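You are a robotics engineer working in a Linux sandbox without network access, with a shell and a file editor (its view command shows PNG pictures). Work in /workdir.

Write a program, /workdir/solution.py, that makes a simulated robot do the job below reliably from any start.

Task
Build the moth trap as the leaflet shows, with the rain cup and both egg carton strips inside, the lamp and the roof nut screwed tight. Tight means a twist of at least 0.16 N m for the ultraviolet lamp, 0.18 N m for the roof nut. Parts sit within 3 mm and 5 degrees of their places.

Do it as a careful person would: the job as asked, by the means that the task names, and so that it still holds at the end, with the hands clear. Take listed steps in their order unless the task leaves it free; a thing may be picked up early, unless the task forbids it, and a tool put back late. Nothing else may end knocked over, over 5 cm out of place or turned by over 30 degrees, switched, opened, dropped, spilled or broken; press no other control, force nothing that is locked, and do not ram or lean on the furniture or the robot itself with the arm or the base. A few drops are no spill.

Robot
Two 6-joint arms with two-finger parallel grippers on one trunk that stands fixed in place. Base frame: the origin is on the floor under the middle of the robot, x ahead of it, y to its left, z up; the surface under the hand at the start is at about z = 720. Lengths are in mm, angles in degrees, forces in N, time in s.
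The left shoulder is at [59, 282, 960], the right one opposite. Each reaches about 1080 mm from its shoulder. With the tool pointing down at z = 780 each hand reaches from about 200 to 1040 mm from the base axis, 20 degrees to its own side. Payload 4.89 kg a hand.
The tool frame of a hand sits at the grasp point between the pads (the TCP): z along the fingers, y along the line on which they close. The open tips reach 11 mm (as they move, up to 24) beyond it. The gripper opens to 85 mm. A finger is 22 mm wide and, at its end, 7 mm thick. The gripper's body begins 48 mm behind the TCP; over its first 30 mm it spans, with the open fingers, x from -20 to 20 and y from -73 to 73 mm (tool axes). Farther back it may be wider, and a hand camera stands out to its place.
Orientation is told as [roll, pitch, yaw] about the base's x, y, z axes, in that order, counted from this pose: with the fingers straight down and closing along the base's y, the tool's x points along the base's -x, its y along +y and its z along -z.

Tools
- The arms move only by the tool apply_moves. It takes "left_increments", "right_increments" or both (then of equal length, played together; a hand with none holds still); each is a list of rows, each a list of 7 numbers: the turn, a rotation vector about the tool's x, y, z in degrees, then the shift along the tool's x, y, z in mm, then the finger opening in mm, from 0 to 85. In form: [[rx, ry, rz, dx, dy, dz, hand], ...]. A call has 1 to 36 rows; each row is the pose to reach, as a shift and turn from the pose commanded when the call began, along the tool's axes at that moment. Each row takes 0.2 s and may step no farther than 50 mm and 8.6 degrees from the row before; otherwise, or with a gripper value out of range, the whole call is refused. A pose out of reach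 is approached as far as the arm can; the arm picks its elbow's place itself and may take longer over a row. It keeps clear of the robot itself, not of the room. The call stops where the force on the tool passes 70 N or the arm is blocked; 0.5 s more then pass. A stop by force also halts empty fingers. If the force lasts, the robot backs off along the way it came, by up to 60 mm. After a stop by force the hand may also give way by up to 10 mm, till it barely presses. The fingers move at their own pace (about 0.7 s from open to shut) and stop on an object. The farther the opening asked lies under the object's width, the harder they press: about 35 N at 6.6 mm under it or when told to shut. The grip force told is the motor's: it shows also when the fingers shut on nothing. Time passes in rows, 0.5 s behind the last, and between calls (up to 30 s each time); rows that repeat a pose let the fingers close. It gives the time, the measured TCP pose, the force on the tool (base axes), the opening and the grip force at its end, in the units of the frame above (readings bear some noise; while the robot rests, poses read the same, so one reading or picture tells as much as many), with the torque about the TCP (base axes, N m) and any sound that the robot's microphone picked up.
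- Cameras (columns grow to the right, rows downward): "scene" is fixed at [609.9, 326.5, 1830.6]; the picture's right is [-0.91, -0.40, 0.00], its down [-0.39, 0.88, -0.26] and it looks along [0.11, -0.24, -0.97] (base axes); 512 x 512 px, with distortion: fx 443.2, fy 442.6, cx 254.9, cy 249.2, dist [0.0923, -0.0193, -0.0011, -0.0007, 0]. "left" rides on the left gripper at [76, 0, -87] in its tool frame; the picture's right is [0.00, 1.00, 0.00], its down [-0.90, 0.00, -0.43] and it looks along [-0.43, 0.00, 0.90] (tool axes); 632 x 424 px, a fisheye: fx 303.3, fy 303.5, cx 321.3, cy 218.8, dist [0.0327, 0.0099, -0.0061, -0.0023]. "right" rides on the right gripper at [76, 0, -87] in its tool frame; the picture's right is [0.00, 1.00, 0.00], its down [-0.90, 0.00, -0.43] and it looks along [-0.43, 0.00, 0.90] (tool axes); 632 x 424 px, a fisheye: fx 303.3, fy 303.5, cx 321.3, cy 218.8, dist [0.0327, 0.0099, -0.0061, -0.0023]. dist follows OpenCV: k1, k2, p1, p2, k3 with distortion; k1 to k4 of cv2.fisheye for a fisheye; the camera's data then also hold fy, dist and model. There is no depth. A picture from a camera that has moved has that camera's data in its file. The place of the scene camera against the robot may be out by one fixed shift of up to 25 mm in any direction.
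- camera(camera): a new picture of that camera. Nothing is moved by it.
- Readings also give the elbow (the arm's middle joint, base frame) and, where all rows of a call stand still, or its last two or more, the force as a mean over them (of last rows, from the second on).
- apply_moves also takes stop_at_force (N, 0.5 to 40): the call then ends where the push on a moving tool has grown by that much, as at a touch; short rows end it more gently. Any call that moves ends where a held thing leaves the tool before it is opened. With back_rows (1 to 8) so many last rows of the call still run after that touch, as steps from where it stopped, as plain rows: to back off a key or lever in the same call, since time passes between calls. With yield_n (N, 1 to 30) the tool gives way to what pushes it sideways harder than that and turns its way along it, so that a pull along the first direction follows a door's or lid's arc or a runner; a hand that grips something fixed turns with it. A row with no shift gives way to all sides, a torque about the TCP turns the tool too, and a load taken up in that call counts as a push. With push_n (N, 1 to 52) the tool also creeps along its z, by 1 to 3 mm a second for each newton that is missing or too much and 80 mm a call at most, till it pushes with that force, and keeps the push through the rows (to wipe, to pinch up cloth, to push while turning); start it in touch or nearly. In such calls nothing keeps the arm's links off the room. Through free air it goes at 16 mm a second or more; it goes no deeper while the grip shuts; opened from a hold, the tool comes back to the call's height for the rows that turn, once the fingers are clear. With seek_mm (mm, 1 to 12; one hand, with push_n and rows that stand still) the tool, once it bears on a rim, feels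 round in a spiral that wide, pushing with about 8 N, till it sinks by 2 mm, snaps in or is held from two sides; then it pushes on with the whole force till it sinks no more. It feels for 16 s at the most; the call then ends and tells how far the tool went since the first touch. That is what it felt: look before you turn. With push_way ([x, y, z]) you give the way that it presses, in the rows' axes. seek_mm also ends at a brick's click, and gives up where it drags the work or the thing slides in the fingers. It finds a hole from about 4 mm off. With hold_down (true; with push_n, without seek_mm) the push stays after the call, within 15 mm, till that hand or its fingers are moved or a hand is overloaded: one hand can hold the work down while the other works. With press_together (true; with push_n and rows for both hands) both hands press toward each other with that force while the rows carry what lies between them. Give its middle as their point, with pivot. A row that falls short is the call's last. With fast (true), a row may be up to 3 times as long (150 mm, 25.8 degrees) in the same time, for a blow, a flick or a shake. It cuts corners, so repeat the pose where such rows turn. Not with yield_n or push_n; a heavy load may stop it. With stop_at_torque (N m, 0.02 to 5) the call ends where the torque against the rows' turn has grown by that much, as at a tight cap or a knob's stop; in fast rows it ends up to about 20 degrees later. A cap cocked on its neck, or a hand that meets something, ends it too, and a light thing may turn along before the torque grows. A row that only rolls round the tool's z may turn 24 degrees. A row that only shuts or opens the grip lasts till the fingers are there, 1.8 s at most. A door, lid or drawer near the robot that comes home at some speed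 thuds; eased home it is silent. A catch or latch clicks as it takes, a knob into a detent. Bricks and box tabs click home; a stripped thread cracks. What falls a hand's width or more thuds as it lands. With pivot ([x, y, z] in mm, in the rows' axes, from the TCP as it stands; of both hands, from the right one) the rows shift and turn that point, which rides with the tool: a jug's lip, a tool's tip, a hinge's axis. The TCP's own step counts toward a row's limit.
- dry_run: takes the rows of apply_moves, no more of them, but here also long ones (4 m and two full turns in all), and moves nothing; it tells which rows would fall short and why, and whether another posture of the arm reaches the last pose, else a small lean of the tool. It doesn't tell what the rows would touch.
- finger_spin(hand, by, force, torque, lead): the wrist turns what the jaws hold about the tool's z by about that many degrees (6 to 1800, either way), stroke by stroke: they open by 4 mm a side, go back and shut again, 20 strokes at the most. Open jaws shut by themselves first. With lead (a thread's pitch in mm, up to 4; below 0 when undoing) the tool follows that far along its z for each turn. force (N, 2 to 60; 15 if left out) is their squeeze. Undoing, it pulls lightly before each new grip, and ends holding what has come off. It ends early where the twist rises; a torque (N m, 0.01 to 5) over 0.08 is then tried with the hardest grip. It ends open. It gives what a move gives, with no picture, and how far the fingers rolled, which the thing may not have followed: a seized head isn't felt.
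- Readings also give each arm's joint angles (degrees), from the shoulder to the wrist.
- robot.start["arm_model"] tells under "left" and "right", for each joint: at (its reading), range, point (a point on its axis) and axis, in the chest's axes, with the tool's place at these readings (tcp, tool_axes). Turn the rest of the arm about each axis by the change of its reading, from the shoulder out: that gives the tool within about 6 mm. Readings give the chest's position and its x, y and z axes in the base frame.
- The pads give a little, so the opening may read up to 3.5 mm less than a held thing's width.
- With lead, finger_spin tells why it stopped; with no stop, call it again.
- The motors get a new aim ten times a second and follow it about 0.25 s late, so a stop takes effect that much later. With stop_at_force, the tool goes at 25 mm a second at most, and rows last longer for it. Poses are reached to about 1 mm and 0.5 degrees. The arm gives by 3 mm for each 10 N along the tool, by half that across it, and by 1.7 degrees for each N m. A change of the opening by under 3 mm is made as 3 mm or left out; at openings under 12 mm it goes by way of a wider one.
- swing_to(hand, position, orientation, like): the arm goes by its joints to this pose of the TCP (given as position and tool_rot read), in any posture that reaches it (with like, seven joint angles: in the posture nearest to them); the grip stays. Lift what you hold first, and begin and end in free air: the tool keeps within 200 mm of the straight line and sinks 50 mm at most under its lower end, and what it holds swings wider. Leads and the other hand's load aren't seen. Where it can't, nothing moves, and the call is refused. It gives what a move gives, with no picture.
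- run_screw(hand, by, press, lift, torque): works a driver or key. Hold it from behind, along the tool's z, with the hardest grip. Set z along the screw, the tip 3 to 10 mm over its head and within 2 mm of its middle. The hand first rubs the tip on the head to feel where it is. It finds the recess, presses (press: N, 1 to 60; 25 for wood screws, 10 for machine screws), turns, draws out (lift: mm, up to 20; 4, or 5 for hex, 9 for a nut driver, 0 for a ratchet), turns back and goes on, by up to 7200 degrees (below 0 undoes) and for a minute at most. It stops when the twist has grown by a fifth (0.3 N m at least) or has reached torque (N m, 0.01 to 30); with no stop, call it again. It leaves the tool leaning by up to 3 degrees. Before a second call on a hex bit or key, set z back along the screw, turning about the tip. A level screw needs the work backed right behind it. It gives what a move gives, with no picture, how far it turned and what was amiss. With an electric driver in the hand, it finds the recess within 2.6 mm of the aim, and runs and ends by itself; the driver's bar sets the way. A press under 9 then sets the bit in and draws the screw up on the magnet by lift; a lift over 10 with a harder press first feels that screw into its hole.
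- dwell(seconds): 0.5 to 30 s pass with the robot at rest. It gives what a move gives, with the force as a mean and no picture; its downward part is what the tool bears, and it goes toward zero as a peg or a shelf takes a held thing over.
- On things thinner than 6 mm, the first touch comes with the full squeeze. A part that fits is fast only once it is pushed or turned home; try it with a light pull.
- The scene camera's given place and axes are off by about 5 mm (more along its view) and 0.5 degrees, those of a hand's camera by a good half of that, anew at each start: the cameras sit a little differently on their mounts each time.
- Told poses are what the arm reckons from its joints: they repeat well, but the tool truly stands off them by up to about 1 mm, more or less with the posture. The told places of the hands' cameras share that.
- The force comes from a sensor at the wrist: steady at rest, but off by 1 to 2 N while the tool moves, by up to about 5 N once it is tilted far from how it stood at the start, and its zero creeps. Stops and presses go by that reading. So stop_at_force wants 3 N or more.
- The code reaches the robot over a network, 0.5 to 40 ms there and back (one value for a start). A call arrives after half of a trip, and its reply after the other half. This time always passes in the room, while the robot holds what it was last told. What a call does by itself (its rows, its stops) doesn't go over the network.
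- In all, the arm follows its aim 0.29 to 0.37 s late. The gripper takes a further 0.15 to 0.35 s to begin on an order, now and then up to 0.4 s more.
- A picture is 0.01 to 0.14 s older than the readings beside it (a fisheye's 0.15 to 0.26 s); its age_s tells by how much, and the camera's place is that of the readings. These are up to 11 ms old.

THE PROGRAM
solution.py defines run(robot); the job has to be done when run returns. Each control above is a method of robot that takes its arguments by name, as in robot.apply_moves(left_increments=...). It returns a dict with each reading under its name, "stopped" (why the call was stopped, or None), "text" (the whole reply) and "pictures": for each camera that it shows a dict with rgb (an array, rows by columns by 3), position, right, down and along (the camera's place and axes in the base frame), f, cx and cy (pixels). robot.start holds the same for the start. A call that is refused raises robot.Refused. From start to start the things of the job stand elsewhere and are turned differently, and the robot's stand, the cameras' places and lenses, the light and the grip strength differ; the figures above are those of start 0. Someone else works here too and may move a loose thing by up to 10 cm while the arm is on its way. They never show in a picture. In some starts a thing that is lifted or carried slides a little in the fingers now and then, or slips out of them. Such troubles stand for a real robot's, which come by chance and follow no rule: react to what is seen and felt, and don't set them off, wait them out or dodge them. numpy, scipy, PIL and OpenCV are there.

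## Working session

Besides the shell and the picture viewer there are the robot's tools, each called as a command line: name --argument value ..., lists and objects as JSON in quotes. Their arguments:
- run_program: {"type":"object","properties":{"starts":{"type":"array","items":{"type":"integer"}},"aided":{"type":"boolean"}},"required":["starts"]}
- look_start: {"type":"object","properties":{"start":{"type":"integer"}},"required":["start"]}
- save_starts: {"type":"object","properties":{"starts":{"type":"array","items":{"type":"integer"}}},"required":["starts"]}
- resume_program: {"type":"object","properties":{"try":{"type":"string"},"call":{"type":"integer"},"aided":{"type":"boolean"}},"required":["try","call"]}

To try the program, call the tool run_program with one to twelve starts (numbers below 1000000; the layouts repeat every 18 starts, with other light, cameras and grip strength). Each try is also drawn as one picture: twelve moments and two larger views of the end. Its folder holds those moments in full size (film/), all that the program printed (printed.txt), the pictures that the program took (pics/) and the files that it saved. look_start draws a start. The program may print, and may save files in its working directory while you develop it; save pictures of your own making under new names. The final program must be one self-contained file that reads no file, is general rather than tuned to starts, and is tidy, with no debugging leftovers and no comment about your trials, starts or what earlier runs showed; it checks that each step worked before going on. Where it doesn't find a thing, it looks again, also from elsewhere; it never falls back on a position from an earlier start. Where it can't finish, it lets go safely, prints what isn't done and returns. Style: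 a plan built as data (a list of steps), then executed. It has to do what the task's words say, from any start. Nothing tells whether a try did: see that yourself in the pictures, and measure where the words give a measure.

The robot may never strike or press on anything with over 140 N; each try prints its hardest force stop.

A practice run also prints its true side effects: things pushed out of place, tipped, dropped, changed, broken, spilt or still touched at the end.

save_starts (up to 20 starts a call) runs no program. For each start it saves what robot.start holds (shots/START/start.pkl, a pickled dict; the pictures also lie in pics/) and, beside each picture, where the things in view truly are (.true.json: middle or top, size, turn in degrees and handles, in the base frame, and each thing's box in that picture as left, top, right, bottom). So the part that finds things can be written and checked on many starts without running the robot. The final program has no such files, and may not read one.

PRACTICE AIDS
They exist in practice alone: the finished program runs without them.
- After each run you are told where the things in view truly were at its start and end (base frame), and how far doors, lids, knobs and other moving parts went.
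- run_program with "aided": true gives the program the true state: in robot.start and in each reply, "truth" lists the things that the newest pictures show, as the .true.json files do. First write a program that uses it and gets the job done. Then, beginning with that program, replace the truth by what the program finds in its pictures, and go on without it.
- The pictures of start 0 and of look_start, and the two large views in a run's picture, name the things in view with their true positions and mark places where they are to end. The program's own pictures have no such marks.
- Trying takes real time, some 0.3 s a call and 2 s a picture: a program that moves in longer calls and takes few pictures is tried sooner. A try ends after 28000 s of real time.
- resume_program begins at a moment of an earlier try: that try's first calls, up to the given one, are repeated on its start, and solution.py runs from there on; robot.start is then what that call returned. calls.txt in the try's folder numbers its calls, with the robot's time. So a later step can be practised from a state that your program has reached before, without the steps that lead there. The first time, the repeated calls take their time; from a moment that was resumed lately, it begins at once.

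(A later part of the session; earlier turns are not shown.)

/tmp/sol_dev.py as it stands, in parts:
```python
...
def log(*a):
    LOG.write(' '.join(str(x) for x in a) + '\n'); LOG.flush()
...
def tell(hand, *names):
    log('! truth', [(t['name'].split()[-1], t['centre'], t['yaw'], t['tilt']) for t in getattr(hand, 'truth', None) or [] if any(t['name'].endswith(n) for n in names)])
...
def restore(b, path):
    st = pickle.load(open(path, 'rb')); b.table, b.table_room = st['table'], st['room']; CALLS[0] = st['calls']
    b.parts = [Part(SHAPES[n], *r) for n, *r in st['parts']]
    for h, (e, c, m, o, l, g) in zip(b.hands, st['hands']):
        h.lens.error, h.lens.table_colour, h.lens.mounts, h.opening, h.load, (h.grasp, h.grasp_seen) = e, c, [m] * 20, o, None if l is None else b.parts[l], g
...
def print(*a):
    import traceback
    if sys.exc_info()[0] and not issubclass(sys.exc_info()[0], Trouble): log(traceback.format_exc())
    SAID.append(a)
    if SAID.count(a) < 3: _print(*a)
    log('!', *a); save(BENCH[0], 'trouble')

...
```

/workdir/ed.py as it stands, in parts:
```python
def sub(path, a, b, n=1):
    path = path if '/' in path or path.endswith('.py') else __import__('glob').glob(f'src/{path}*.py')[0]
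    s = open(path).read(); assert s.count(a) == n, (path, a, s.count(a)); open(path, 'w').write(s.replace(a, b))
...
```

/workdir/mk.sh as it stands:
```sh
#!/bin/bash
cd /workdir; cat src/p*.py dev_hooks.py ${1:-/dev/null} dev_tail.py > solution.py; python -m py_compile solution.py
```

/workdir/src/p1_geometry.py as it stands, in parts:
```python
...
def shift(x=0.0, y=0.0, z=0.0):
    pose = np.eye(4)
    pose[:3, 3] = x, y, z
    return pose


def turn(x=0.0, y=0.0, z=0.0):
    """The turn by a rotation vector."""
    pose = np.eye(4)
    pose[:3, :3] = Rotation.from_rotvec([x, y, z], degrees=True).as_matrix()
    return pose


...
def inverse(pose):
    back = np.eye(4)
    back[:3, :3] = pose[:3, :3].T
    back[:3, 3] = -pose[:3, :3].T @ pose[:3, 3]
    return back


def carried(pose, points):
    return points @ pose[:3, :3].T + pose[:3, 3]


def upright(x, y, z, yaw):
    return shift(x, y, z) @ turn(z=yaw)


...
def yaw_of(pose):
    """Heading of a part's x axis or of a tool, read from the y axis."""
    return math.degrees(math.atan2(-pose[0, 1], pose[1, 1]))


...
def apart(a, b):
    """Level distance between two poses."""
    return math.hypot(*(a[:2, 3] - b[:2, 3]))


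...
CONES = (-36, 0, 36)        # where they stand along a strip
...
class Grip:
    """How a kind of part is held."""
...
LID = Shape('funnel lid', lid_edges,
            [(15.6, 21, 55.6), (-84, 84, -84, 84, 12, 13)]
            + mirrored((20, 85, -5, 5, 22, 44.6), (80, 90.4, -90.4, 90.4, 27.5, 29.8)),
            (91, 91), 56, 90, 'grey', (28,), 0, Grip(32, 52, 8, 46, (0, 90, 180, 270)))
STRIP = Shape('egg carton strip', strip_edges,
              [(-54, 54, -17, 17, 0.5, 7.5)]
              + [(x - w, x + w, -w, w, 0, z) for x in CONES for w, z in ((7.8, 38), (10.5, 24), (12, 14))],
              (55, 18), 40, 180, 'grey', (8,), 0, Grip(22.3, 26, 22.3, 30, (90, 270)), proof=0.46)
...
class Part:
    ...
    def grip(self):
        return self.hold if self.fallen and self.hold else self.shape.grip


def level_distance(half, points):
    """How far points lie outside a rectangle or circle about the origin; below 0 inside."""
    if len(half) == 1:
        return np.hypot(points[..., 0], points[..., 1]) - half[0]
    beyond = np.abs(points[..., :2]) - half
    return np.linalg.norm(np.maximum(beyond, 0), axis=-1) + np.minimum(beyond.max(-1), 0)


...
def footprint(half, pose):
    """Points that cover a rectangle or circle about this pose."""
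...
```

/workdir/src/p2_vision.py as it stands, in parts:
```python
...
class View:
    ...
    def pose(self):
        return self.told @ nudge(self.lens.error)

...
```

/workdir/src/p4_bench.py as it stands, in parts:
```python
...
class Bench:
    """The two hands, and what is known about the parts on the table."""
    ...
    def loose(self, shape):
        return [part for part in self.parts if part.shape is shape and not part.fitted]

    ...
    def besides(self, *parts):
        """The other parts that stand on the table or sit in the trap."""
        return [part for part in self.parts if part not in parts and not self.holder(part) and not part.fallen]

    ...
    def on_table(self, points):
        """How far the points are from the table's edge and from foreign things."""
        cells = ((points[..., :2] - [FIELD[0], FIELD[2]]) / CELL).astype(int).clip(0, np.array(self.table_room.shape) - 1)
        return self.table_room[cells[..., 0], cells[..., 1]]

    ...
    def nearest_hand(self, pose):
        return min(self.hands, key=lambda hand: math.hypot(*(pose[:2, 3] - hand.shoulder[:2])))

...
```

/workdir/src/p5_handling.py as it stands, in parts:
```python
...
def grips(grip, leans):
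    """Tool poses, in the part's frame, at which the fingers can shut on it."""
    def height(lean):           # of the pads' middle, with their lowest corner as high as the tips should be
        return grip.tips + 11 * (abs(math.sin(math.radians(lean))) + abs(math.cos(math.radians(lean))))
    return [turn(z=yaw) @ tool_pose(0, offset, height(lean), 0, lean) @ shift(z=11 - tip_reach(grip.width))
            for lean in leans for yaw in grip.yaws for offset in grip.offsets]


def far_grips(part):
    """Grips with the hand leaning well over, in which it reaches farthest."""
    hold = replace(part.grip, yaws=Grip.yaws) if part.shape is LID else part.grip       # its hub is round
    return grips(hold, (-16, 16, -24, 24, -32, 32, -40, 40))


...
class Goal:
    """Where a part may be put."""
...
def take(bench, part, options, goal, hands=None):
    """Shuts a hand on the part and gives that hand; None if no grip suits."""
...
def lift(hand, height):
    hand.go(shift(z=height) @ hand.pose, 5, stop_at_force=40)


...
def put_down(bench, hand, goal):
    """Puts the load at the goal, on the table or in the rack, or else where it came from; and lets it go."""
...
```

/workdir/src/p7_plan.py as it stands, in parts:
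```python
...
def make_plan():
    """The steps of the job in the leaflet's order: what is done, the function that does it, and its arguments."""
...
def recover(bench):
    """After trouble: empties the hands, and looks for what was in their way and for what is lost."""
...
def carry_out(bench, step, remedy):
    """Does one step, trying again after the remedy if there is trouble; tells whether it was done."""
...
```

```bash
cd /workdir; cat src/p6*.py src/p7*.py; cat dev_hooks.py dev_tail.py
```

```text
# ---------------------------------------------------------------- the steps of the job

def workable(bench, pose, reach):
    """Whether a tub at this pose is near enough to the shoulders of the arms that will bring these kinds of parts."""
    def distance(hand, place):
        return math.hypot(*(place[:2, 3] - hand.shoulder[:2]))
    return all(distance(min(bench.hands, key=lambda hand: distance(hand, part.pose)), pose) <= most
               for shape, most in reach.items() for part in bench.loose(shape))


def swept(tub, goal):
    """The tub at stations along its way to the goal."""
    way, swing = (goal - tub.pose)[:3, 3], wrap(yaw_of(goal) - yaw_of(tub.pose))
    return [Part(TUB, shift(*(share * way)) @ tub.pose @ turn(z=share * swing)) for share in (0.25, 0.5, 0.75, 1)]


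def building_spot(bench, tub, reach):
    """A workable spot for the tub, with the least to be cleared away; and what that is."""
    others = [part for part in bench.besides(tub) if not part.fitted]
    patches = [footprint(part.shape.half, part.pose) for part in others]
    points, firsts = np.vstack(patches), np.cumsum([0] + [len(patch) for patch in patches[:-1]])
    penalty = np.array([{RACK: 1e6, VANE: 1e6, LAMP: 1e6, LID: 300, ROOF: 140}.get(part.shape, 100) for part in others])
    least, best = 1e6, None
    for x, y, swing in lattice((685, 880), (-235, 170), (-45, 45), spacing=15):
        goal = upright(x, y, tub.pose[2, 3], yaw_of(tub.pose) + swing)
        if not workable(bench, goal, reach) or bench.on_table(footprint(TUB.half, goal)).min() < 15:
            continue
        distances = [level_distance(TUB.half, carried(inverse(station.pose), points)) for station in swept(tub, goal)]
        room = np.minimum.reduceat(np.min(distances, axis=0), firsts)
        final_room = np.minimum.reduceat(distances[-1], firsts)
        blocked = (room < 6) | (final_room < 14)
        cost = penalty @ blocked + 0.15 * apart(goal, tub.pose) + 0.25 * abs(swing) - final_room[~blocked].min(initial=40)
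        if cost < least:
            least, best = cost, (goal, [part for part, block in zip(others, blocked) if block])
    if not best:
        raise Trouble('there is no room for the tub within reach')
    return best


def draw_tub_near(bench, reach):
    """Slides the tub to where the arms can work on it, clearing its way first."""
    tub = bench.find(TUB) if not bench.fitted(TUB) else bench.fitted(TUB)[0]
    tub.fitted = True
    for _ in range(3):
        if workable(bench, shift(-3) @ tub.pose, reach):
            return
        goal, in_the_way = building_spot(bench, tub, reach)
        for part in in_the_way:
            set_aside(bench, part, swept(tub, goal))
        hand = take(bench, tub, grips(TUB.grip, (0,)), Goal([goal])) or take(bench, tub, far_grips(tub), Goal([goal]))
        if not hand:
            raise Trouble('the tub cannot be gripped')
        start = tub.pose
        goal, in_the_way = building_spot(bench, tub, reach)
        if not in_the_way:
            hand.move(goal @ inverse(hand.grasp), 5, stop_at_force=20)
        end = standing(tub.pose, start[2, 3])
        let_go(hand, tub)
        tub.pose = start
        bench.shift_part(tub, end)
    raise Trouble('the tub does not come within reach')


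def find_fences(bench):
    """Looks into the tub to tell which way its fences run."""
    tub = bench.fitted(TUB)[0]
    hand = min(bench.hands, key=lambda hand: hand.posture(tool_pose(*tub.pose[:3, 3], 0))[0])
    hand.opening, views = 85, []
    for yaw in (20, -60):
        bench.travel(hand, hand.drawn_in(tool_pose(*tub.pose[:2, 3], bench.table + 150, yaw * hand.sign)))
        views.append(hand.look())
        bench.follow(views[-1], tub)
    ways = [fit(views, FENCES, tub.pose @ turn(z=yaw), STANDING * [0.01, 0.01, 1, 1, 1, 0.01], 2.5) for yaw in (0, 90)]
    tub.pose = tub.pose @ turn(z=90 * (ways[1].support > ways[0].support))


@dataclass
class Seat:
    """A place in the trap."""
    shape: Shape                # the kind of part that goes there
    base: Shape                 # the part that takes it
    pose: np.ndarray            # in that part's frame
    socket: Socket
    headroom: float             # how far over this pose the part is clear of the trap
    reach: dict                 # what draw_tub_near must see to first
    blind: bool = False         # the part hides the base from the hand that holds it
    pitch: float = 0            # of its thread
    twist: float = 0            # in N m, to which it is tightened


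def goal_of(bench, seat):
    return Goal(likenesses(seat.shape, bench.fitted(seat.base)[0].pose @ seat.pose), seat.headroom)


def measure_base(bench, hand, seat, tool):
    """Measures the base from two sides, with the hand turned as at this pose at the seat."""
    base = bench.fitted(seat.base)[0]
    tool = inverse(base.pose) @ tool
    high = bench.look_down_on(hand, base, shift(z=seat.headroom + 50 * seat.blind) @ base.pose @ tool)
    if bench.follow(high, base) > 15:
        raise Trouble(f'the {base.shape.name} has been moved')
    bench.travel(hand, shift(z=seat.headroom) @ base.pose @ tool)
    if not seat.blind:
        hand.sink(shift(z=seat.socket.rim + seat.socket.slack + 8) @ base.pose @ tool)
    if not bench.refine([high, bench.look(hand)], base):
        raise Lost(base, 'is not where it was')


def widest_part(bench):
    """The part by which the whole trap is best seen from above."""
    return (bench.fitted(LID) or bench.fitted(TUB))[0]


def check_trap_stays(bench, hand, tool):
    """Looks past a wide load at the side of the trap, which must be where it was measured."""
    part = widest_part(bench)
    found = fit([bench.look_down_on(hand, part, tool, 190)], part.shape, part.pose, NEAR, 5, bench.besides(part))
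    if found.expected > 25 and found.support < 0.4:
        raise Lost(part, 'is not where it was')


def fetch(bench, seat):
    """Picks up a part for the seat; gives the hand."""
    part = bench.find(seat.shape)
    options = grips(part.grip, (0, -8, 8, -16, 16) if seat.shape in (CUP, LID, ROOF) else (0,))
    if not choose_grip(bench, part, options, goal_of(bench, seat)) and part.shape is not VANE:
        set_aside(bench, part)
    choice = choose_grip(bench, part, options, goal_of(bench, seat))
    if not choice:
        raise Lost(part, 'cannot be gripped')
    hand, grip = choice
    if seat.blind:
        hand.opening = 85
        measure_base(bench, hand, seat, best_pose(bench, hand, part, inverse(grip), goal_of(bench, seat))[1] @ grip)
    if not take(bench, part, options, goal_of(bench, seat), [hand]):
        raise Trouble(f'the {part.shape.name} has moved out of reach')
    lift(hand, 30)
    return hand


def line_up(bench, hand, seat):
    """Holds the load over the seat; gives the pose that it is to end in."""
    base = bench.fitted(seat.base)[0]
    least, home = best_pose(bench, hand, hand.load, hand.grasp, goal_of(bench, seat))
    if least == math.inf:
        raise Trouble(f'the {hand.load.shape.name} cannot be brought to its place')
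    place, tool = inverse(base.pose) @ home, home @ inverse(hand.grasp)
    if seat.blind:
        check_trap_stays(bench, hand, shift(z=seat.headroom) @ tool)
        bench.travel(hand, shift(z=seat.socket.rim + 16) @ tool)
        bench.look(hand)
    else:
        measure_base(bench, hand, seat, tool)
    return base.pose @ place


def screw_home(hand, seat):
    """Starts the thread under a light push, then spins the part until the wrist feels the twist."""
    part, start, hand.load = hand.load, hand.pose, None
    length = 360 * seat.socket.inside / seat.pitch
    for _ in range(3):
        for _ in range(5):
            hand.play([hand.pose @ turn(z=angle) for angle in (8, 16, 24, 24)], push_n=6)
        rolled, tight = 120, False
        while rolled < length + 360 and not tight:
            text = hand.call('finger_spin', hand=hand.side, by=1080, force=20, torque=seat.twist, lead=seat.pitch)['text']
            rolled += max([90] + [abs(float(angle)) for angle in re.findall(r'rolled: (-?\d+(?:\.\d+)?)', text)[:1]])
            tight = 'rose' in text
        if tight and rolled > 0.4 * length:
            return
        if tight:                   # it has jammed askew
            hand.call('finger_spin', hand=hand.side, by=-rolled, force=40, lead=-seat.pitch)
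        hand.set_opening(part.grip.opening)
        hand.go(start)
        hand.set_opening(part.grip.width - part.grip.squeeze)
    hand.load = part
    raise Trouble(f'the {part.shape.name} does not come tight')


def measure_trap(bench, views):
    """Measures the trap afresh, in case the hand has drawn it along a little."""
    part = widest_part(bench)
    guesses = [part.pose @ shift(*aside) for aside in [(0, 0)] + ring(8, 8)]
    found = max((fit(views, part.shape, guess, STANDING, 5, bench.besides(part)) for guess in guesses), key=lambda f: f.score)
    if found.good:
        bench.note_seen(part, found.pose, part.pose[2, 3])


def confirm(bench, hand, part):
    """Checks in pictures that the part, which was felt to go home, sits there now that the hand has let go."""
    views, hand.opening = [hand.look()], 85
    guesses = [turn(*tip) for tip in [(0, 0)] + ring(2, 4)] + [shift(*aside, 3) for aside in ring(5, 4)]
    for height, aside, limit in ((60, 70 * (part.shape is VANE), 3), (0, 110, 6)):
        views.append(bench.look_down_on(hand, part, shift(z=height) @ hand.pose, aside))
        found = max((fit(views, part.shape, part.pose @ guess, LOOSE, 3.5, bench.besides(part)) for guess in guesses),
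                    key=lambda f: f.score)
        x, y, z = Part(part.shape, found.pose).middle - part.middle
        in_place = math.hypot(x, y, max(z, 0)) < limit and tilt_of(found.pose) < limit + 1     # it cannot be under its seat
        if in_place and found.good:
            return
        measure_trap(bench, views)
    if not in_place or found.support < part.shape.proof - 0.15:
        part.fitted, part.fallen = False, True
        raise Lost(part, 'does not sit in its place')


def install(bench, seat):
    """Fetches a part, fits it into its seat and checks that it sits there."""
    draw_tub_near(bench, seat.reach)
    hand = fetch(bench, seat)
    part, home = hand.load, line_up(bench, hand, seat)
    feel_in(hand, seat.socket, home)
    if seat.pitch:
        screw_home(hand, seat)
    let_go(hand, part)
    part.pose, part.fitted = home, True
    if not seat.pitch:
        confirm(bench, hand, part)


# ---------------------------------------------------------------- the plan

ATTEMPTS = 9


def make_plan():
    """The steps of the job in the leaflet's order: what is done, the function that does it, and its arguments."""
    within = {CUP: 880, STRIP: 845}
    on_top = {LID: 860, LAMP: 850, VANE: 785, ROOF: 866, NUT: 866}
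    cup = Seat(CUP, TUB, shift(z=4), Socket(16, force=8), 90, within)
    strips = [Seat(STRIP, TUB, shift(0, y, 4), Socket(5, inside=2.5), 90, within) for y in (50, -50)]
    lid = Seat(LID, TUB, shift(z=48), Socket(15, inside=2.5, force=38, feel=False), 45, on_top, blind=True)
    lamp = Seat(LAMP, LID, shift(z=44), Socket(12, inside=10.5), 45, {}, pitch=3, twist=0.24)
    vanes = [Seat(VANE, LID, turn(z=angle) @ shift(51.5, 0, 30), Socket(16, force=13, slack=21, thin=True), 160, {})
             for angle in (0, 90, 180, 270)]
    roof = Seat(ROOF, LAMP, shift(z=92), Socket(30), 45, {}, blind=True)
    nut = Seat(NUT, ROOF, shift(z=20), Socket(10, inside=8.5), 30, {}, pitch=1, twist=0.26)
    return [
        ('find the parts', Bench.survey),
        ('bring the tub within reach', draw_tub_near, within),
        ('find its fences', find_fences),
        ('set the rain cup on its peg', install, cup),
        *[(f'lay egg carton strip {number} in its fence', install, seat) for number, seat in enumerate(strips, 1)],
        ('press the funnel lid on', install, lid),
        ('screw the lamp in tight', install, lamp),
        *[(f'stand vane {number} in its slot', install, seat) for number, seat in enumerate(vanes, 1)],
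        ('put the roof on', install, roof),
        ('screw the roof nut on tight', install, nut),
    ]


def empty_hand(bench, hand):
    """Takes the hand up from wherever it was stopped, and puts down what it holds."""
    if hand.grip_force > 4 and (not hand.load or hand.load.shape is TUB):
        hand.load = None
        hand.set_opening(min(85, hand.gap + 10))
    height = bench.clear_level(hand, hand.pose[None, :3, 3]) - hand.pose[2, 3]
    if height > 0:
        hand.rise(height, 10)
    if hand.load:
        put_down(bench, hand, resting_place(bench, hand.load))


def recover(bench):
    """After trouble: empties the hands, and looks for what was in their way and for what is lost."""
    for hand in bench.hands:
        empty_hand(bench, hand)
    for hand in [hand for hand in bench.hands if hand.blocked_at is not None]:
        place, hand.blocked_at = hand.blocked_at, None
        bench.measure_round(place)
    for part in [part for part in bench.parts if part.lost or part.fallen]:
        retrieve(bench, part)


def withdraw(bench):
    """Takes both hands, empty, clear of the work."""
    for hand in bench.hands:
        empty_hand(bench, hand)
        hand.opening = 85
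        bench.cruise(hand, tool_pose(480, 500 * hand.sign, 1050, 0))


def unload(bench):
    """Takes what a hand holds back to where it came from, lowers it until it touches and lets it go."""
    for hand in [hand for hand in bench.hands if hand.load]:
        bench.travel(hand, shift(z=30) @ hand.source)
        hand.move(shift(z=-8) @ hand.source, 2, stop_at_force=4)
        let_go(hand, hand.load)


def carry_out(bench, step, remedy):
    """Does one step, trying again after the remedy if there is trouble; tells whether it was done."""
    words, action, *arguments = step
    for attempt in range(ATTEMPTS):
        try:
            if attempt:
                remedy(bench)
            action(bench, *arguments)
            return True
        except (Trouble, ValueError, IndexError) as trouble:
            print(f'{words}: {trouble}')
    return False


def run(robot):
    bench, plan = Bench(robot), make_plan()
    while plan and carry_out(bench, plan[0], recover):
        plan.pop(0)
    last = ('take the hands clear', withdraw)
    if not carry_out(bench, last, unload):
        plan.append(last)
    print('Not done: ' + '; '.join(step[0] for step in plan) if plan else 'The moth trap is built.')


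# ================================================================ development only
import pickle, time, os, sys
np.set_printoptions(precision=2, suppress=True, linewidth=200)
LOG = open('log.txt', 'w'); CALLS = [0]
def log(*a):
    LOG.write(' '.join(str(x) for x in a) + '\n'); LOG.flush()
_call = Hand.call
def _logged(self, control, **kw):
    CALLS[0] += 1
    short = {k: (f'{len(v)}r {np.round(v[-1], 1).tolist()}' if k.endswith('increments') else v) for k, v in kw.items()}
    try: return _call(self, control, **kw)
    finally: _report(self, control, short, self.last)
_read = Hand.read
def _rd(self, reply):
    self.last = reply; _read(self, reply)
Hand.read = _rd
def _report(self, control, short, r):
    std = ('time_s', 'left_', 'right_', 'chest')
    extra = [l for l in r['text'].split('\n') if l and not l.startswith(std) and 'joints allow' not in l]
    log(f'#{CALLS[0]} t{r["time_s"]:.0f} {control[:6]} {short} -> p{self.pose[:3,3]} rot{np.array(r[self.side+"_tool_rot"])} F{self.force} T{self.torque} gap{self.gap} gf{r[self.side+"_finger_force"]}', '; '.join(extra))
Hand.call = _logged
_vinit = View.__init__
def _view(self, picture, lens, tool, gap):
    _vinit(self, picture, lens, tool, gap); self.picture = picture
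View.__init__ = _view
def _looked(self):
    CALLS[0] += 1
    r = self.robot.camera(camera=self.side); self.truth = r.get('truth')
    v = View(r['pictures'][self.side], self.lens, self.pose, self.gap); v.name = f'{CALLS[0]:03d}{self.side[0]}'
    pickle.dump(dict(truth=self.truth, picture=v.picture, tool=self.pose, gap=self.gap, side=self.side, error=self.lens.error, mount=self.lens.mount, table_colour=self.lens.table_colour), open(v.name + '.pkl', 'wb'))
    log(f'#{CALLS[0]} look {v.name}')
    return v
Hand.look = _looked

_fit = fit
def fit(views, shape, guess, freedom=STANDING, span=8, others=()):
    f = _fit(views, shape, guess, freedom, span, others)
    who = sys._getframe(1).f_code.co_name
    if who not in ('<genexpr>', '<listcomp>', 'look', 'detect', 'detect_fallen', 'detect_vanes'):
        log(f'     fit {who[:6]}{len(views)} {shape.name.split()[-1]} s{f.support:.2f}/{f.count} at {f.pose[:3,3].round(1)} yaw {yaw_of(f.pose):.1f} d{six_of(inverse(guess) @ f.pose).round(1)}')
        FITS.append((views[-1].name, shape.name, f.pose)); pickle.dump(FITS, open('fits.pkl', 'wb'))
    return f
_slide = Hand.note_slide
def _slid(self, drop):
    log('! slid', round(drop, 1)); _slide(self, drop)
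Hand.note_slide = _slid
_lower = lower
def lower(hand, home, force):
    r = _lower(hand, home, force); log('   left', force, six_of(inverse(home) @ hand.load.pose).round(1), 'F', hand.force, 'T', hand.torque, bool(hand.stopped)); return r
def tell(hand, *names):
    log('! truth', [(t['name'].split()[-1], t['centre'], t['yaw'], t['tilt']) for t in getattr(hand, 'truth', None) or [] if any(t['name'].endswith(n) for n in names)])
FITS = []; BENCH = []
_binit = Bench.__init__
def _bi(self, robot):
    _binit(self, robot); BENCH.append(self)
Bench.__init__ = _bi
SHAPES = {s.name: s for s in (TUB, LID, STRIP, CUP, NUT, ROOF, LAMP, VANE, RACK)}
def save(b, name):
    st = dict(calls=CALLS[0], table=b.table, room=b.table_room, parts=[(p.shape.name, p.pose, p.fitted, p.lost, p.fallen, p.origin) for p in b.parts],
              hands=[(h.lens.error, h.lens.table_colour, h.lens.mount if h.lens.mounts else None, h.opening, b.parts.index(h.load) if h.load else None, (h.grasp, h.grasp_seen)) for h in b.hands])
    pickle.dump(st, open(f'state_{CALLS[0]}.pkl', 'wb')); log('=====', name, 'state', CALLS[0])
def restore(b, path):
    st = pickle.load(open(path, 'rb')); b.table, b.table_room = st['table'], st['room']; CALLS[0] = st['calls']
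    b.parts = [Part(SHAPES[n], *r) for n, *r in st['parts']]
    for h, (e, c, m, o, l, g) in zip(b.hands, st['hands']):
        h.lens.error, h.lens.table_colour, h.lens.mounts, h.opening, h.load, (h.grasp, h.grasp_seen) = e, c, [m] * 20, o, None if l is None else b.parts[l], g
_print = print; SAID = []
def print(*a):
    import traceback
    if sys.exc_info()[0] and not issubclass(sys.exc_info()[0], Trouble): log(traceback.format_exc())
    SAID.append(a)
    if SAID.count(a) < 3: _print(*a)
    log('!', *a); save(BENCH[0], 'trouble')

_install = install
def install(b, seat):
    _install(b, seat); save(b, seat.shape.name)

_locate = Bench.locate
def _loc(self, views, part, x, y):
    t = time.time(); save(self, 'locate'); r = _locate(self, views, part, x, y)
    log('! locate', part.shape.name, r, 'fallen' * part.fallen, part.middle.round(1), 'tilt', round(math.degrees(math.acos(min(1, part.pose[2, 2])))), f'{time.time() - t:.0f}s')
    tell(self.nearest_hand(shift(x, y)), part.shape.name)
    if r: FITS.append((views[-1].name, part.shape.name, part.pose)); pickle.dump(FITS, open('fits.pkl', 'wb'))
    return r
Bench.locate = _loc
_drag = drag_out
def drag_out(b, part):
    log('! drag', part.shape.name); _drag(b, part)
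_choose = choose_grip
def choose_grip(b, part, options, goal, hands=None):
    t = time.time(); r = _choose(b, part, options, goal, hands)
    if part.fallen:
        end = r and best_pose(b, r[0], part, inverse(r[1]), goal)[1]
        log('! choose', part.grip.opening, len(options), len(goal.poses), f'{time.time() - t:.0f}s', r and (r[0].side, 'lean', round(tilt_of(part.pose @ r[1])), round(tilt_of(end @ r[1])), 'to', end[:3, 3].round(), round(tilt_of(end))))
    return r

_run = run
def run(robot):
    import traceback
    try: _run(robot)
    except Exception: log(traceback.format_exc()); print('CRASH', traceback.format_exc()[-300:])
```

```bash
cd /workdir; cat lg.sh; ls runs/059_start14 | head -30; ls runs/059_start14/state_*; sed -n 80,95p runs/059_start14/calls.txt | cut -c1-200; grep -n "=====" runs/059_start14/log.txt | head -20
```

```text
#!/bin/bash
# lg.sh dir from to
awk -v a=$2 -v b=$3 '/^#/{n=substr($1,2)+0} n>=a && n<=b' /workdir/runs/$1/log.txt | grep -v "fit detect" | sed -E 's/ +/ /g; s/\[ /[/g; s/ \]/]/g; s/apply_ \{.(left|right)_increments.: ./\1 /; s/-0\.0([],])/0\1/g; s/0\.0([],])/0\1/g; s/, /,/g; s/ \+-\[.*//' | cut -c1-${4:-230}
005l.pkl
008l.pkl
010l.pkl
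012l.pkl
016r.pkl
019r.pkl
021r.pkl
023r.pkl
026r.pkl
029r.pkl
033r.pkl
038r.pkl
044r.pkl
047r.pkl
049r.pkl
051r.pkl
054r.pkl
057r.pkl
059r.pkl
061r.pkl
066l.pkl
069l.pkl
073l.pkl
079l.pkl
081l.pkl
083l.pkl
086l.pkl
092l.pkl
095l.pkl
101l.pkl
runs/059_start14/state_106.pkl
runs/059_start14/state_115.pkl
runs/059_start14/state_124.pkl
runs/059_start14/state_133.pkl
runs/059_start14/state_142.pkl
runs/059_start14/state_151.pkl
runs/059_start14/state_160.pkl
runs/059_start14/state_23.pkl
runs/059_start14/state_41.pkl
runs/059_start14/state_44.pkl
runs/059_start14/state_51.pkl
runs/059_start14/state_54.pkl
runs/059_start14/state_61.pkl
runs/059_start14/state_88.pkl
runs/059_start14/state_97.pkl
80 175.3 s apply_moves
81 175.4 s camera
82 178.2 s apply_moves
83 178.2 s camera
84 179.5 s apply_moves
85 183.4 s apply_moves
86 183.5 s camera
87 184.6 s apply_moves
88 187.2 s apply_moves
89 189.5 s apply_moves
90 192.1 s apply_moves
91 193.3 s apply_moves
92 193.3 s camera
93 194.6 s apply_moves
94 198.6 s apply_moves
95 198.6 s camera
25:===== trouble state 23
50:===== trouble state 41
55:===== trouble state 44
63:===== locate state 51
71:===== trouble state 54
79:===== locate state 61
84:===== trouble state 61
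120:===== trouble state 88
133:===== trouble state 97
146:===== trouble state 106
159:===== trouble state 115
172:===== trouble state 124
185:===== trouble state 133
198:===== trouble state 142
211:===== trouble state 151
224:===== trouble state 160
226:===== trouble state 160
```

```bash
cd /workdir; ./lg.sh 059_start14 60 97 220; cat > body_block.py <<'E'

def run(robot):
    b = Bench(robot); restore(b, '/workdir/runs/059_start14/state_88.pkl')
    b.hands[0].blocked_at = b.hands[0].pose
    recover(b)
    plan = make_plan()[1:7]
    for step in plan:
        if not carry_out(b, step, recover):
            print('FAILED', step[0]); break
    carry_out(b, ('clear', withdraw), unload)
E
./mk.sh body_block.py
```

```text
#60 t134 right 19r [-0.1,-0.2,140.2,0.6,0.8,-0.1,85.0]'} -> p[764.2 -351.3 959.3] rot[-0.1 0.1 -64.9] F[-0.4 0.2 -0.2] T[-0.02 -0.06 0.] gap84.8 gf0.0 
#61 look 061r
===== locate state 61
 fit find_s3 strip s0.75/388 at [763.7 -352.3 719.1] yaw 144.5 d[0.3 1.2 0. 0. 0. 0.]
! locate egg carton strip True [763.7 -352.3 739.1] tilt 0 11s
! truth [('strip',[663.0,123.0,740],-99.0,0),('strip',[764.0,-351.0,740],145.0,0)]
! drag only
===== trouble state 61
#62 t142 right 3r [0,0,0,0.1,-0.1,-60.7,85.0]'} -> p[764.3 -351.2 1020.1] rot[-0.1 0.1 -64.9] F[-0.5 0.4 0.] T[-0.05 -0.07 -0.01] gap84.8 gf0.1 
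#63 t145 right 10r [0,-0.1,-64.9,-14.1,-320.6,0.6,85.0]'} -> p[480.1 -499.6 1017.8] rot[0.2 0. -0.1] F[0.2 0.6 -0.1] T[-0.08 0.01 0.] gap84.8 gf0.0 
#64 t149 left 14r [0.2,0.2,26.6,-365.1,-425.3,-0.2,85.0]'} -> p[845.4 74.9 1020.1] rot[0.2 0. -26.4] F[-0.3 0.2 0.4] T[-0.02 -0.04 -0.01] gap85.1 gf0.0 
#65 t150 left 4r [0.2,0,0.2,-40.1,1.2,121.0,85.0]'} -> p[882.3 58.1 898.2] rot[-0.3 0.1 -26.7] F[-0.4 0.3 -0.2] T[-0.06 -0.05 0.01] gap85.1 gf0.1 
#66 look 066l
#67 t152 left 4r [-0.3,-0.1,-0.3,44.9,-88.2,0.5,50]'} -> p[801.8 -0.8 898.1] rot[0.2 0.1 -26.3] F[-0.1 0.1 0.2] T[0. -0.01 0.] gap50.5 gf0.0 
#68 t153 left 3r [0.2,-0.1,0.1,-0.6,0.3,61.0,50]'} -> p[802.6 -0.4 836.7] rot[0.2 0.1 -26.3] F[-0.6 -0.1 0.2] T[0. -0.09 0.] gap50.5 gf0.0 
#69 look 069l
 fit refine1 tub s0.95/123 at [840.6 77.8 719.7] yaw 63.5 d[-1. 0.7 0.6 0. -0. -0.1]
 fit refine2 tub s0.79/215 at [840.8 78.2 719.3] yaw 63.5 d[-0.5 0.7 0.2 -0. -0. -0.2]
#70 t155 left 2r [0.2,-0.1,0.2,0.9,-0.7,15.4,26.0]'} -> p[802.3 -0.7 821.9] rot[-0.3 -0.4 -26.8] F[-0.3 0. 0.] T[0. -0.05 0.01] gap26.4 gf0.0 
#71 t158 left 12r [-0.3,0.4,-0.3,1.0,-0.1,32.6,26.0]','stop_at_force': 6} -> p[800.7 -0.3 788.5] rot[0.1 0.2 -26.4] F[-0.6 0.2 -0.1] T[-0.03 -0.1 0.02] gap26.4 gf0.0 
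#72 t160 left 2r [0,0,0,0,0,0,0]'} -> p[800.8 -0.3 789.6] rot[0. 0.2 -26.4] F[-0.5 0.2 0.4] T[-0.05 -0.11 -0.02] gap4.0 gf19.2 
#73 look 073l
 fit shut_o1 tub s0.79/44 at [840.7 78.1 720.2] yaw 63.6 d[-0. 0. 1. -0. -0. 0.]
#74 t165 left 21r [-0.1,0,15.0,55.8,-78.1,0.2,0]','stop_at_force': 20} -> p[716.6 -45.5 789.3] rot[0.3 0.3 -41.3] F[0.5 0.6 0.] T[-0.01 0. -0.03] gap4.0 gf18.9 
#75 t166 left 2r [0,0,0,0,0,0,26.0]'} -> p[716.6 -45.4 789.3] rot[0.3 0.2 -41.3] F[-0.1 0.2 0.] T[0. 0. -0.01] gap26.1 gf0.1 
#76 t168 left 7r [0,0,0,0.1,0.2,-42.0,26.0]'} -> p[716.6 -45.6 831.5] rot[0.3 0.2 -41.3] F[-0.6 0. -0.6] T[0.01 -0.07 -0.02] gap26.1 gf0.1 
#77 t170 left 2r [0,0,0,0.1,0.2,-37.5,85.0]'} -> p[716.2 -45.5 868.2] rot[0.3 0.2 -41.3] F[-0.1 -0.2 -0.2] T[0.03 -0.02 -0.04] gap84.8 gf0.0 
#78 t172 left 9r [0.4,0,-61.3,-1.0,88.6,-0.4,85.0]'} -> p[775.7 21.1 869.] rot[-0.1 0.4 19.9] F[-0.4 -0.1 0.1] T[0.02 -0.08 -0.01] gap84.8 gf0.0 
#79 look 079l
#80 t175 left 12r [-0.4,-0.3,79.9,0.9,-1.0,0,85.0]'} -> p[775.7 19.4 869.4] rot[-0.1 -0.1 -60.1] F[-0.2 -0.1 -0.1] T[0. -0.03 -0.01] gap84.8 gf0.0 
#81 look 081l
 fit find_f2 fences s0.31/73 at [775.6 20.2 719.3] yaw 48.7 d[0. -0.2 0. -0. -0. -0.]
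 fit find_f2 fences s0.53/122 at [775.7 20. 719.3] yaw 139.2 d[-0.5 0.1 0. -0. 0. 0.4]
#82 t178 left 5r [-0.1,0.1,-30.4,-141.2,-111.4,2.0,85.0]'} -> p[748.7 -159.2 867.] rot[0.1 -0.2 -29.6] F[-0.2 -0.1 0.] T[-0.01 -0.03 -0.01] gap84.8 gf0.2 
#83 look 083l
#84 t180 left 3r [0.1,0.2,0.1,77.1,-0.6,-0.3,52.0]'} -> p[682.1 -120.8 867.2] rot[0.1 -0.2 -29.6] F[0.1 -0.1 -0.1] T[0.03 0.01 -0.02] gap52.1 gf0.1 
#85 t183 left 9r [0.1,0.2,0.1,0.5,-1.2,77.4,52.0]','stop_at_force': 12} -> p[681.2 -121.3 789.4] rot[0. 0.3 -29.6] F[-0.2 0.3 0.3] T[-0.04 -0.03 0.] gap52.1 gf0.0 
#86 look 086l
 fit refine1 cup s0.90/73 at [681.6 -121.5 719.1] yaw 0.3 d[0.2 0.1 0.1 0. 0. -0.]
 fit refine2 cup s0.91/137 at [681.5 -121.5 719.2] yaw 0.6 d[0.1 0.1 0.2 0. 0. 0.3]
#87 t185 left 2r [0,-0.3,0.1,-0.3,0,-0.6,52.0]'} -> p[681.1 -121.4 790.3] rot[0.1 -0.2 -30.1] F[0.1 -0.3 -0.1] T[0.05 0.02 -0.01] gap52.1 gf0.1 
#88 t187 left 12r [0.1,0.2,-0.4,-0.3,0,32.3,52.0]','stop_at_force': 6} -> p[681.7 -121.9 768.4] rot[0.3 -0.3 -29.5] F[-0.4 0.2 0.2] T[-0.02 -0.06 -0.02] gap52.1 gf0.0 stopped in row 10 (left hand): the force on the tool 
! set the rain cup on its peg: the fingers do not get round the rain cup
===== trouble state 88
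#89 t190 left 8r [0,0,0,-0.3,0.3,-63.2,52.0]'} -> p[681.9 -121.7 831.7] rot[0.3 0.2 -29.5] F[-0.3 0. -0.5] T[0. -0.03 -0.01] gap52.1 gf0.0 
#90 t192 left 2r [0,0,0,0.1,0.2,-36.3,85.0]'} -> p[682. -121.6 868.2] rot[-0.2 0.1 -29.5] F[-0.4 -0.1 -0.4] T[-0.01 -0.05 -0.03] gap84.8 gf0.1 
#91 t193 left 3r [-0.2,-0.1,0.2,-76.1,0.4,0.1,85.0]'} -> p[748.7 -158.6 867.6] rot[0.3 0.2 -30.] F[-0.1 -0.1 -0.1] T[0.02 -0.02 0.02] gap84.8 gf0.0 
#92 look 092l
#93 t195 left 3r [0.3,-0.2,-0.3,77.2,-1.7,0.3,52.0]'} -> p[680.3 -121.9 867.9] rot[-0.2 -0.3 -29.4] F[-0.1 -0.5 -0.1] T[0.08 0.01 0.] gap52.1 gf0.1 
#94 t199 left 9r [-0.2,0.3,0.3,0,1.0,77.9,52.0]','stop_at_force': 12} -> p[681.2 -121. 789.6] rot[0.2 -0.1 -29.9] F[-0.1 0.2 0.1] T[-0.04 -0.01 0.01] gap52.1 gf0.1 
#95 look 095l
 fit refine1 cup s0.95/77 at [681.5 -121.6 719.1] yaw 0.4 d[0.5 -0.1 -0.2 0. 0. 0.1]
 fit refine2 cup s0.92/138 at [681.3 -121.4 719.4] yaw 1.0 d[0.2 0. 0.2 0. 0. 0.7]
#96 t200 left 2r [0.2,0.1,-0.2,-0.3,-0.3,-0.6,52.0]'} -> p[681.7 -121.9 790.2] rot[0.2 -0.1 -29.9] F[-0.2 -0.1 0.2] T[0.01 -0.01 -0.01] gap52.1 gf0.0 
#97 t202 left 12r [0.2,0.1,-0.2,0.7,0.1,32.0,52.0]','stop_at_force': 6} -> p[681.2 -122.1 768.9] rot[-0.1 0.2 -29.5] F[-0.7 -0.3 0.9] T[0.04 -0.05 0.03] gap52.1 gf0.0 stopped in row 10 (left hand): the force on the tool 
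! set the rain cup on its peg: the fingers do not get round the rain cup
===== trouble state 97
```

resume_program --try "059_start14" --call 88 --aided true

```text
start 14: the program ran to its end; ended at 459 s after 163 calls; force stops 0; side effects: none; picture: runs/061_start14/film.png
truly, at the start (base frame, mm): moth trap tub middle [841.0, 78.0, 757.0], turned 154.0 degrees; egg carton strip middle [663.0, 123.0, 740.0], turned -99.0 degrees; egg carton strip middle [764.0, -351.0, 740.0], turned 145.0 degrees; rain cup middle [681.0, -121.0, 737.0], turned 144.0 degrees; funnel lid middle [995.0, 425.0, 748.0], turned -113.0 degrees; vane middle [768.0, 516.0, 774.0], turned -107.0 degrees; vane middle [756.0, 476.0, 774.0], turned -107.0 degrees; vane middle [743.0, 436.0, 774.0], turned -107.0 degrees; vane middle [730.0, 396.0, 774.0], turned -107.0 degrees; rain roof middle [876.0, -156.0, 730.0], turned -104.0 degrees; ultraviolet lamp middle [715.0, 346.0, 793.0], turned -107.0 degrees; roof nut middle [899.0, -292.0, 728.0], turned 163.0 degrees; vane rack middle [741.0, 430.0, 732.0], turned -107.0 degrees
truly, at the end (base frame, mm): moth trap tub middle [761.0, 65.0, 757.0], turned 138.0 degrees; egg carton strip middle [796.0, 101.0, 744.0], turned -43.0 degrees; egg carton strip middle [727.0, 29.0, 744.0], turned 138.0 degrees; rain cup middle [762.0, 65.0, 741.0], turned 165.0 degrees; funnel lid middle [762.0, 65.0, 796.0], turned -132.0 degrees; vane middle [768.0, 516.0, 774.0], turned -107.0 degrees; vane middle [756.0, 476.0, 774.0], turned -107.0 degrees; vane middle [743.0, 436.0, 774.0], turned -107.0 degrees; vane middle [730.0, 396.0, 774.0], turned -107.0 degrees; rain roof middle [1021.0, -51.0, 730.0], turned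 -104.0 degrees; ultraviolet lamp middle [715.0, 346.0, 793.0], turned -107.0 degrees; roof nut middle [899.0, -292.0, 728.0], turned 163.0 degrees; vane rack middle [741.0, 430.0, 732.0], turned -107.0 degrees
```

```bash
cd /workdir; ./lg.sh 061_start14 88 135 200; cat runs/061_start14/printed.txt
```

```text
#89 t189 left 8r [0,0,0,-0.3,0.3,-63.2,52.0]'} -> p[682. -121.9 831.8] rot[0.3 0.2 -29.5] F[-0.4 -0.1 -0.6] T[0.02 -0.07 -0.01] gap52.1 gf0.0 
#90 t191 left 6r [0,0,0,0.7,1.0,-188.2,52.0]'} -> p[681.5 -120.8 1020.2] rot[0.3 0.1 -29.5] F[-0.1 0.1 -0.1] T[0. -0.01 -0.01] gap52.1 gf0.1 
#91 t195 left 16r [0.3,0,-29.5,481.1,441.1,3.3,52.0]'} -> p[481.7 500.5 1017.6] rot[-0.2 0.3 -0.4] F[-0.4 -0.2 -0.2] T[0.01 -0.05 -0.01] gap52.1 gf0.0 
#92 t198 right 11r [0.2,0.1,-23.7,-201.4,378.5,1.7,85.0]'} -> p[681.7 -121.6 1017.9] rot[0.3 0.2 23.8] F[-0.4 -0.4 0.] T[0.06 -0.09 -0.01] gap84.8 gf0.1 
#93 t199 right 2r [0.3,-0.2,0.2,0,-0.3,38.9,85.0]'} -> p[681.7 -121.7 979.2] rot[-0.1 -0.2 23.8] F[-0.3 0.8 0.5] T[-0.11 -0.03 0.] gap84.8 gf0.1 
#94 look 094r
#95 t202 right 10r [-0.2,0.1,-69.8,0.1,-0.1,0.2,85.0]'} -> p[681.6 -121.9 979.7] rot[-0.2 0.1 93.5] F[0. 0.6 -0.3] T[-0.06 0. -0.01] gap84.8 gf0.0 
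#96 look 096r
#97 t206 right 19r [-0.2,0.2,139.9,-0.1,0,0.7,85.0]'} -> p[681.4 -121.8 978.9] rot[-0.4 0.1 -46.4] F[-0.1 -0.2 -0.2] T[0.03 -0.01 0.] gap84.8 gf0.1 
#98 look 098r
#99 t217 right 2r [0,0,0,0.1,-0.3,-41.1,85.0]'} -> p[681.7 -121.8 1020.] rot[-0.4 0.1 -46.3] F[-0.9 0.3 -0.2] T[-0.03 -0.14 0.] gap84.8 gf0.0 
#100 t219 right 11r [-0.3,-0.3,-46.3,-134.1,-407.1,2.6,85.0]'} -> p[477.7 -499.3 1017.9] rot[0.2 -0.3 -0.2] F[-0.5 0.7 -0.6] T[-0.08 -0.06 0.] gap84.8 gf0.0 
#101 t223 left 15r [-0.3,-0.2,41.2,-310.6,-536.5,0.2,85.0]'} -> p[791.5 -37.1 1018.5] rot[0.2 0.1 -41.3] F[-0.8 0.4 0.2] T[-0.05 -0.11 0.] gap84.8 gf0.1 
#102 t225 left 4r [0.2,-0.1,0.3,-34.2,2.6,119.1,85.0]'} -> p[819.3 -57.6 900.4] rot[-0.2 -0.2 -41.6] F[-0.3 -0.3 0.] T[0.06 -0.04 -0.01] gap84.8 gf0.0 
#103 look 103l
#104 t226 left 3r [-0.2,0.2,-0.1,29.2,-81.9,0.2,50]'} -> p[742.6 -99.1 899.6] rot[0.1 0. -41.6] F[0.2 -0.4 0.4] T[0.06 0.03 -0.01] gap50.2 gf0.0 
#105 t227 left 3r [0.1,0,-0.1,-0.6,0,62.3,50]'} -> p[744. -99.4 837.8] rot[0.1 0. -41.6] F[-0.5 -0.1 0.3] T[0.02 -0.05 0.] gap50.2 gf0.1 
#106 look 106l
 fit refine1 tub s0.96/126 at [800.7 -34. 720.] yaw 138.3 d[0.2 0.9 0.8 -0. 0. -0.1]
 fit refine2 tub s0.88/274 at [801.1 -33.7 719.8] yaw 138.4 d[0.1 0.3 0.5 -0. 0. -0.]
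#107 t228 left 2r [0.1,0,0,0.9,-1.0,16.0,26.0]'} -> p[742.7 -100. 821.7] rot[0.1 0. -41.6] F[-0.2 0.2 0.1] T[-0.02 -0.03 -0.01] gap26.1 gf0.2 
#108 t231 left 12r [0.1,0,0,0.3,0.3,31.9,26.0]','stop_at_force': 6} -> p[742.2 -99.8 789.4] rot[-0.4 -0.1 -41.6] F[-0.3 -0.2 0.2] T[0.02 -0.03 0.] gap26.1 gf0.1 
#109 t233 left 2r [0,0,0,0,0,0,0]'} -> p[742.2 -99.7 789.4] rot[-0.4 -0.1 -41.6] F[0.3 0. 0.5] T[0.15 0.1 0.] gap4.0 gf19.6 
#110 look 110l
 fit shut_o1 tub s1.00/55 at [800.5 -34.4 719.7] yaw 138.4 d[-0. 0. -0.1 -0. -0. 0.]
#111 t236 left 10r [0,0,0,33.9,22.5,-0.3,0]','stop_at_force': 20} -> p[731.5 -60.5 789.2] rot[-0.4 -0.2 -41.7] F[-1.2 -1.2 -0.1] T[-0.07 -0.15 -0.07] gap4.0 gf19.4 
#112 t237 left 2r [0,0,0,0,0,0,26.0]'} -> p[731.5 -60.5 789.2] rot[-0.4 -0.2 -41.2] F[-0.5 -0.3 -0.2] T[0.04 -0.08 0.] gap26.1 gf0.1 
#113 t239 left 7r [0,0,0,-0.1,-0.3,-42.0,26.0]'} -> p[731.4 -60.5 831.8] rot[-0.4 -0.2 -41.2] F[-0.5 -0.2 -0.2] T[0.02 -0.08 -0.01] gap26.1 gf0.1 
#114 t241 left 2r [0,0,0,-0.1,-0.3,-37.2,85.0]'} -> p[731.4 -60.4 868.9] rot[-0.4 0. -41.2] F[-0.3 -0.3 -0.2] T[0.04 -0.04 -0.01] gap85.1 gf0.0 
#115 t244 left 9r [-0.4,-0.2,-61.2,-1.2,87.5,-0.8,85.0]'} -> p[790.5 4.1 869.5] rot[0.2 -0.3 19.9] F[-0.4 -0.6 0.3] T[0.07 -0.07 0.] gap85.1 gf0.1 
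#116 look 116l
#117 t247 left 12r [0.4,0.1,79.9,-0.4,0.8,0.5,85.0]'} -> p[790.6 5.4 868.8] rot[-0.1 -0.2 -60.3] F[-0.8 -0.2 0.3] T[0.03 -0.13 0.] gap85.1 gf0.1 
#118 look 118l
 fit find_f2 fences s0.60/140 at [790.9 4.9 719.8] yaw 138.7 d[-0.3 -0. 0. -0. 0. 0.3]
 fit find_f2 fences s0.29/67 at [790.6 5.1 719.8] yaw -131.5 d[0.1 -0.1 0. 0. -0. 0.1]
#119 t249 left 5r [-0.2,0.2,-30.6,-121.4,-117.7,1.5,85.0]'} -> p[748.7 -158.6 867.7] rot[0.1 0.1 -29.5] F[0. 0.1 -0.1] T[0. 0. -0.01] gap85.1 gf0.0 
#120 look 120l
#121 t250 left 3r [0.1,-0.1,0.2,77.1,-0.8,0.1,52.0]'} -> p[681. -121.6 868.3] rot[0. 0. -29.5] F[-0.2 -0.1 0.2] T[0.01 -0.03 -0.01] gap52.5 gf0.1 
#122 t254 left 9r [0,0,0.2,-0.1,0.3,78.3,52.0]','stop_at_force': 12} -> p[681.1 -121.7 789.8] rot[0. 0.1 -30.] F[-0.1 -0.6 0.5] T[0.09 -0.02 0.02] gap52.5 gf0.2 
#123 look 123l
 fit refine1 cup s0.93/75 at [681.5 -121.6 719.1] yaw 0.4 d[0.3 -0.3 -0.1 0. 0. 0.1]
 fit refine2 cup s0.94/141 at [681.3 -121.5 719.4] yaw 0.9 d[0.1 -0.1 0.2 0. 0. 0.6]
#124 t256 left 2r [0,-0.1,-0.3,-0.1,0.3,-0.4,52.0]'} -> p[681.6 -120.5 790.1] rot[0. 0.1 -29.5] F[-0.3 -0.5 0.6] T[0.06 -0.05 0.01] gap52.5 gf0.1 
#125 t259 left 12r [0,-0.1,0.2,-0.3,-1.0,31.9,52.0]','stop_at_force': 6} -> p[681.4 -122.8 758.1] rot[0. 0.1 -29.5] F[-0.5 -0.3 0.1] T[0.03 -0.07 0.01] gap52.5 gf0.1 
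#126 t264 left 2r [0,0,0,0,0,0,33.0]'} -> p[681.3 -122.7 758.2] rot[0.1 -0.4 -30.] F[-0.5 -0.4 0.4] T[0.04 -0.08 0.01] gap35.3 gf3.5 
#127 t266 left 2r [0,0,0,0,0,0,30]'} -> p[681.3 -122.7 758.3] rot[0.1 -0.4 -30.] F[-0.5 -0.3 0.] T[0.04 -0.06 0.01] gap35.3 gf21.0 
#128 look 128l
 fit shut_o1 cup s0.77/44 at [680.8 -122.4 720.] yaw 0.0 d[0. -0. 0.6 0. 0. 0.]
#129 t268 left 7r [0,0,0,-0.2,0.1,-30,30]','stop_at_force': 40} -> p[681.8 -122.1 788.4] rot[0.1 -0.4 -30.] F[-0.4 -0.2 0.] T[0.02 -0.04 -0.02] gap35.3 gf20.7 
#130 t270 left 4r [0,0,0,-0.4,0.1,-64.3,30]'} -> p[681.7 -122.2 853.1] rot[0. -0.1 -30.] F[-0.4 0.1 -0.3] T[0. -0.06 0.] gap35.3 gf20.5 
#131 t272 left 10r [-0.2,-0.3,-18.4,-98.5,189.2,0.6,30]'} -> p[861.3 -6.4 851.8] rot[-0.1 -0.5 -11.4] F[-0.8 -0.4 -0.1] T[0.04 -0.11 -0.01] gap34.3 gf19.4 
#132 look 132l
#133 t274 left 4r [-0.2,0.1,0.4,70.7,-3.1,-1.5,30]'} -> p[791. 4.3 852.4] rot[0. -0.5 -11.9] F[-0.6 -0.2 0.] T[0.06 -0.09 -0.01] gap34.3 gf19.4 
#134 t277 left 8r [-0.1,0.1,-0.1,0.3,0.3,61.7,30]','stop_at_force': 12} -> p[791.6 4.5 791.6] rot[0. -0.5 -11.9] F[-0.4 -0.6 0.3] T[0.08 -0.07 0.] gap34.3 gf20.0 
#135 look 135l
 fit refine1 tub s0.96/72 at [790.7 4.8 719.9] yaw 138.2 d[0.1 -0. 0.1 -0. 0. 0.]
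 fit refine2 tub s0.99/171 at [790.7 4.8 719.9] yaw 138.2 d[0.1 -0. 0.2 0. 0. 0.]
```

```bash
cd /workdir; cat ed.py; python - <<'E'
from ed import sub
sub('p5', '''    hold = replace(part.grip, yaws=Grip.yaws) if part.shape is LID else part.grip       # its hub is round
    return grips(hold, (-16, 16, -24, 24, -32, 32, -40, 40))
''', '''    yaws = {LID: Grip.yaws, STRIP: (0, 90, 180, 270)}.get(part.shape, part.grip.yaws)      # the hub is round, a cone square
    options = grips(replace(part.grip, yaws=yaws), (-16, 16, -24, 24, -32, 32, -40, 40))
    return [shift(x) @ grip for grip in options for x in (CONES if part.shape is STRIP else [0])]
''')
E
cat > body_far2.py <<'E'

def radial(b, part):
    way = (part.pose[:3, 3] - b.nearest_hand(part.pose).shoulder) * [1, 1, 0]
    return way / np.linalg.norm(way), np.linalg.norm(way)
def put_far(b, part, dist, off):
    spots = []
    for hand in b.hands:
        for ang in range(-45, 46, 3):
            spot = upright(*(hand.shoulder[:2] + dist * np.array([math.cos(math.radians(ang)), math.sin(math.radians(ang))])), b.table, 0)
            if b.nearest_hand(spot) is not hand or hand is not b.nearest_hand(part.pose): continue
            for yaw in (ang + off, ang + 180 + off):
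                pts = footprint(part.shape.half, spot @ turn(z=yaw))
                room = min(level_distance(o.shape.half, carried(inverse(o.pose), pts)).min() for o in b.besides(part))
                if room > 30 and b.on_table(pts).min() > 15: spots.append(spot @ turn(z=yaw))
    spots = sorted(spots, key=lambda s: apart(s, part.pose))[:48]
    if not spots: return print('no spot', part.shape.name)
    hand = take(b, part, far_grips(part), Goal(spots))
    if not hand: return print('no grip', part.shape.name)
    lift(hand, 20); put_down(b, hand, Goal(spots)); log('! FAR', part.shape.name, part.pose[:3, 3]); tell(hand, part.shape.name)
    print('far', part.shape.name, part.pose[:2, 3].round(), round(yaw_of(part.pose)))
    part.pose = part.origin = shift(*(-80 * radial(b, part)[0])) @ part.pose
def run(robot):
    b = Bench(robot); plan = make_plan()
    for _ in range(4): carry_out(b, plan.pop(0), recover)
    for strip, dist, off in zip(b.loose(STRIP), (1010, 980), (0, 35)):
        try: put_far(b, strip, dist, off)
        except Trouble as t:
            print('inject', t); recover(b)
    for step in plan[:2]:
        if not carry_out(b, step, recover):
            print('FAILED', step[0]); break
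    carry_out(b, ('clear', withdraw), unload)
E
./mk.sh body_far2.py
```

```text
def sub(path, a, b, n=1):
    path = path if '/' in path or path.endswith('.py') else __import__('glob').glob(f'src/{path}*.py')[0]
    s = open(path).read(); assert s.count(a) == n, (path, a, s.count(a)); open(path, 'w').write(s.replace(a, b))
def between(path, start, end, new):
    path = path if '/' in path or path.endswith('.py') else __import__('glob').glob(f'src/{path}*.py')[0]
    s = open(path).read(); i = s.index(start); j = s.index(end, i) if end else len(s); open(path, 'w').write(s[:i] + new + s[j:])
```

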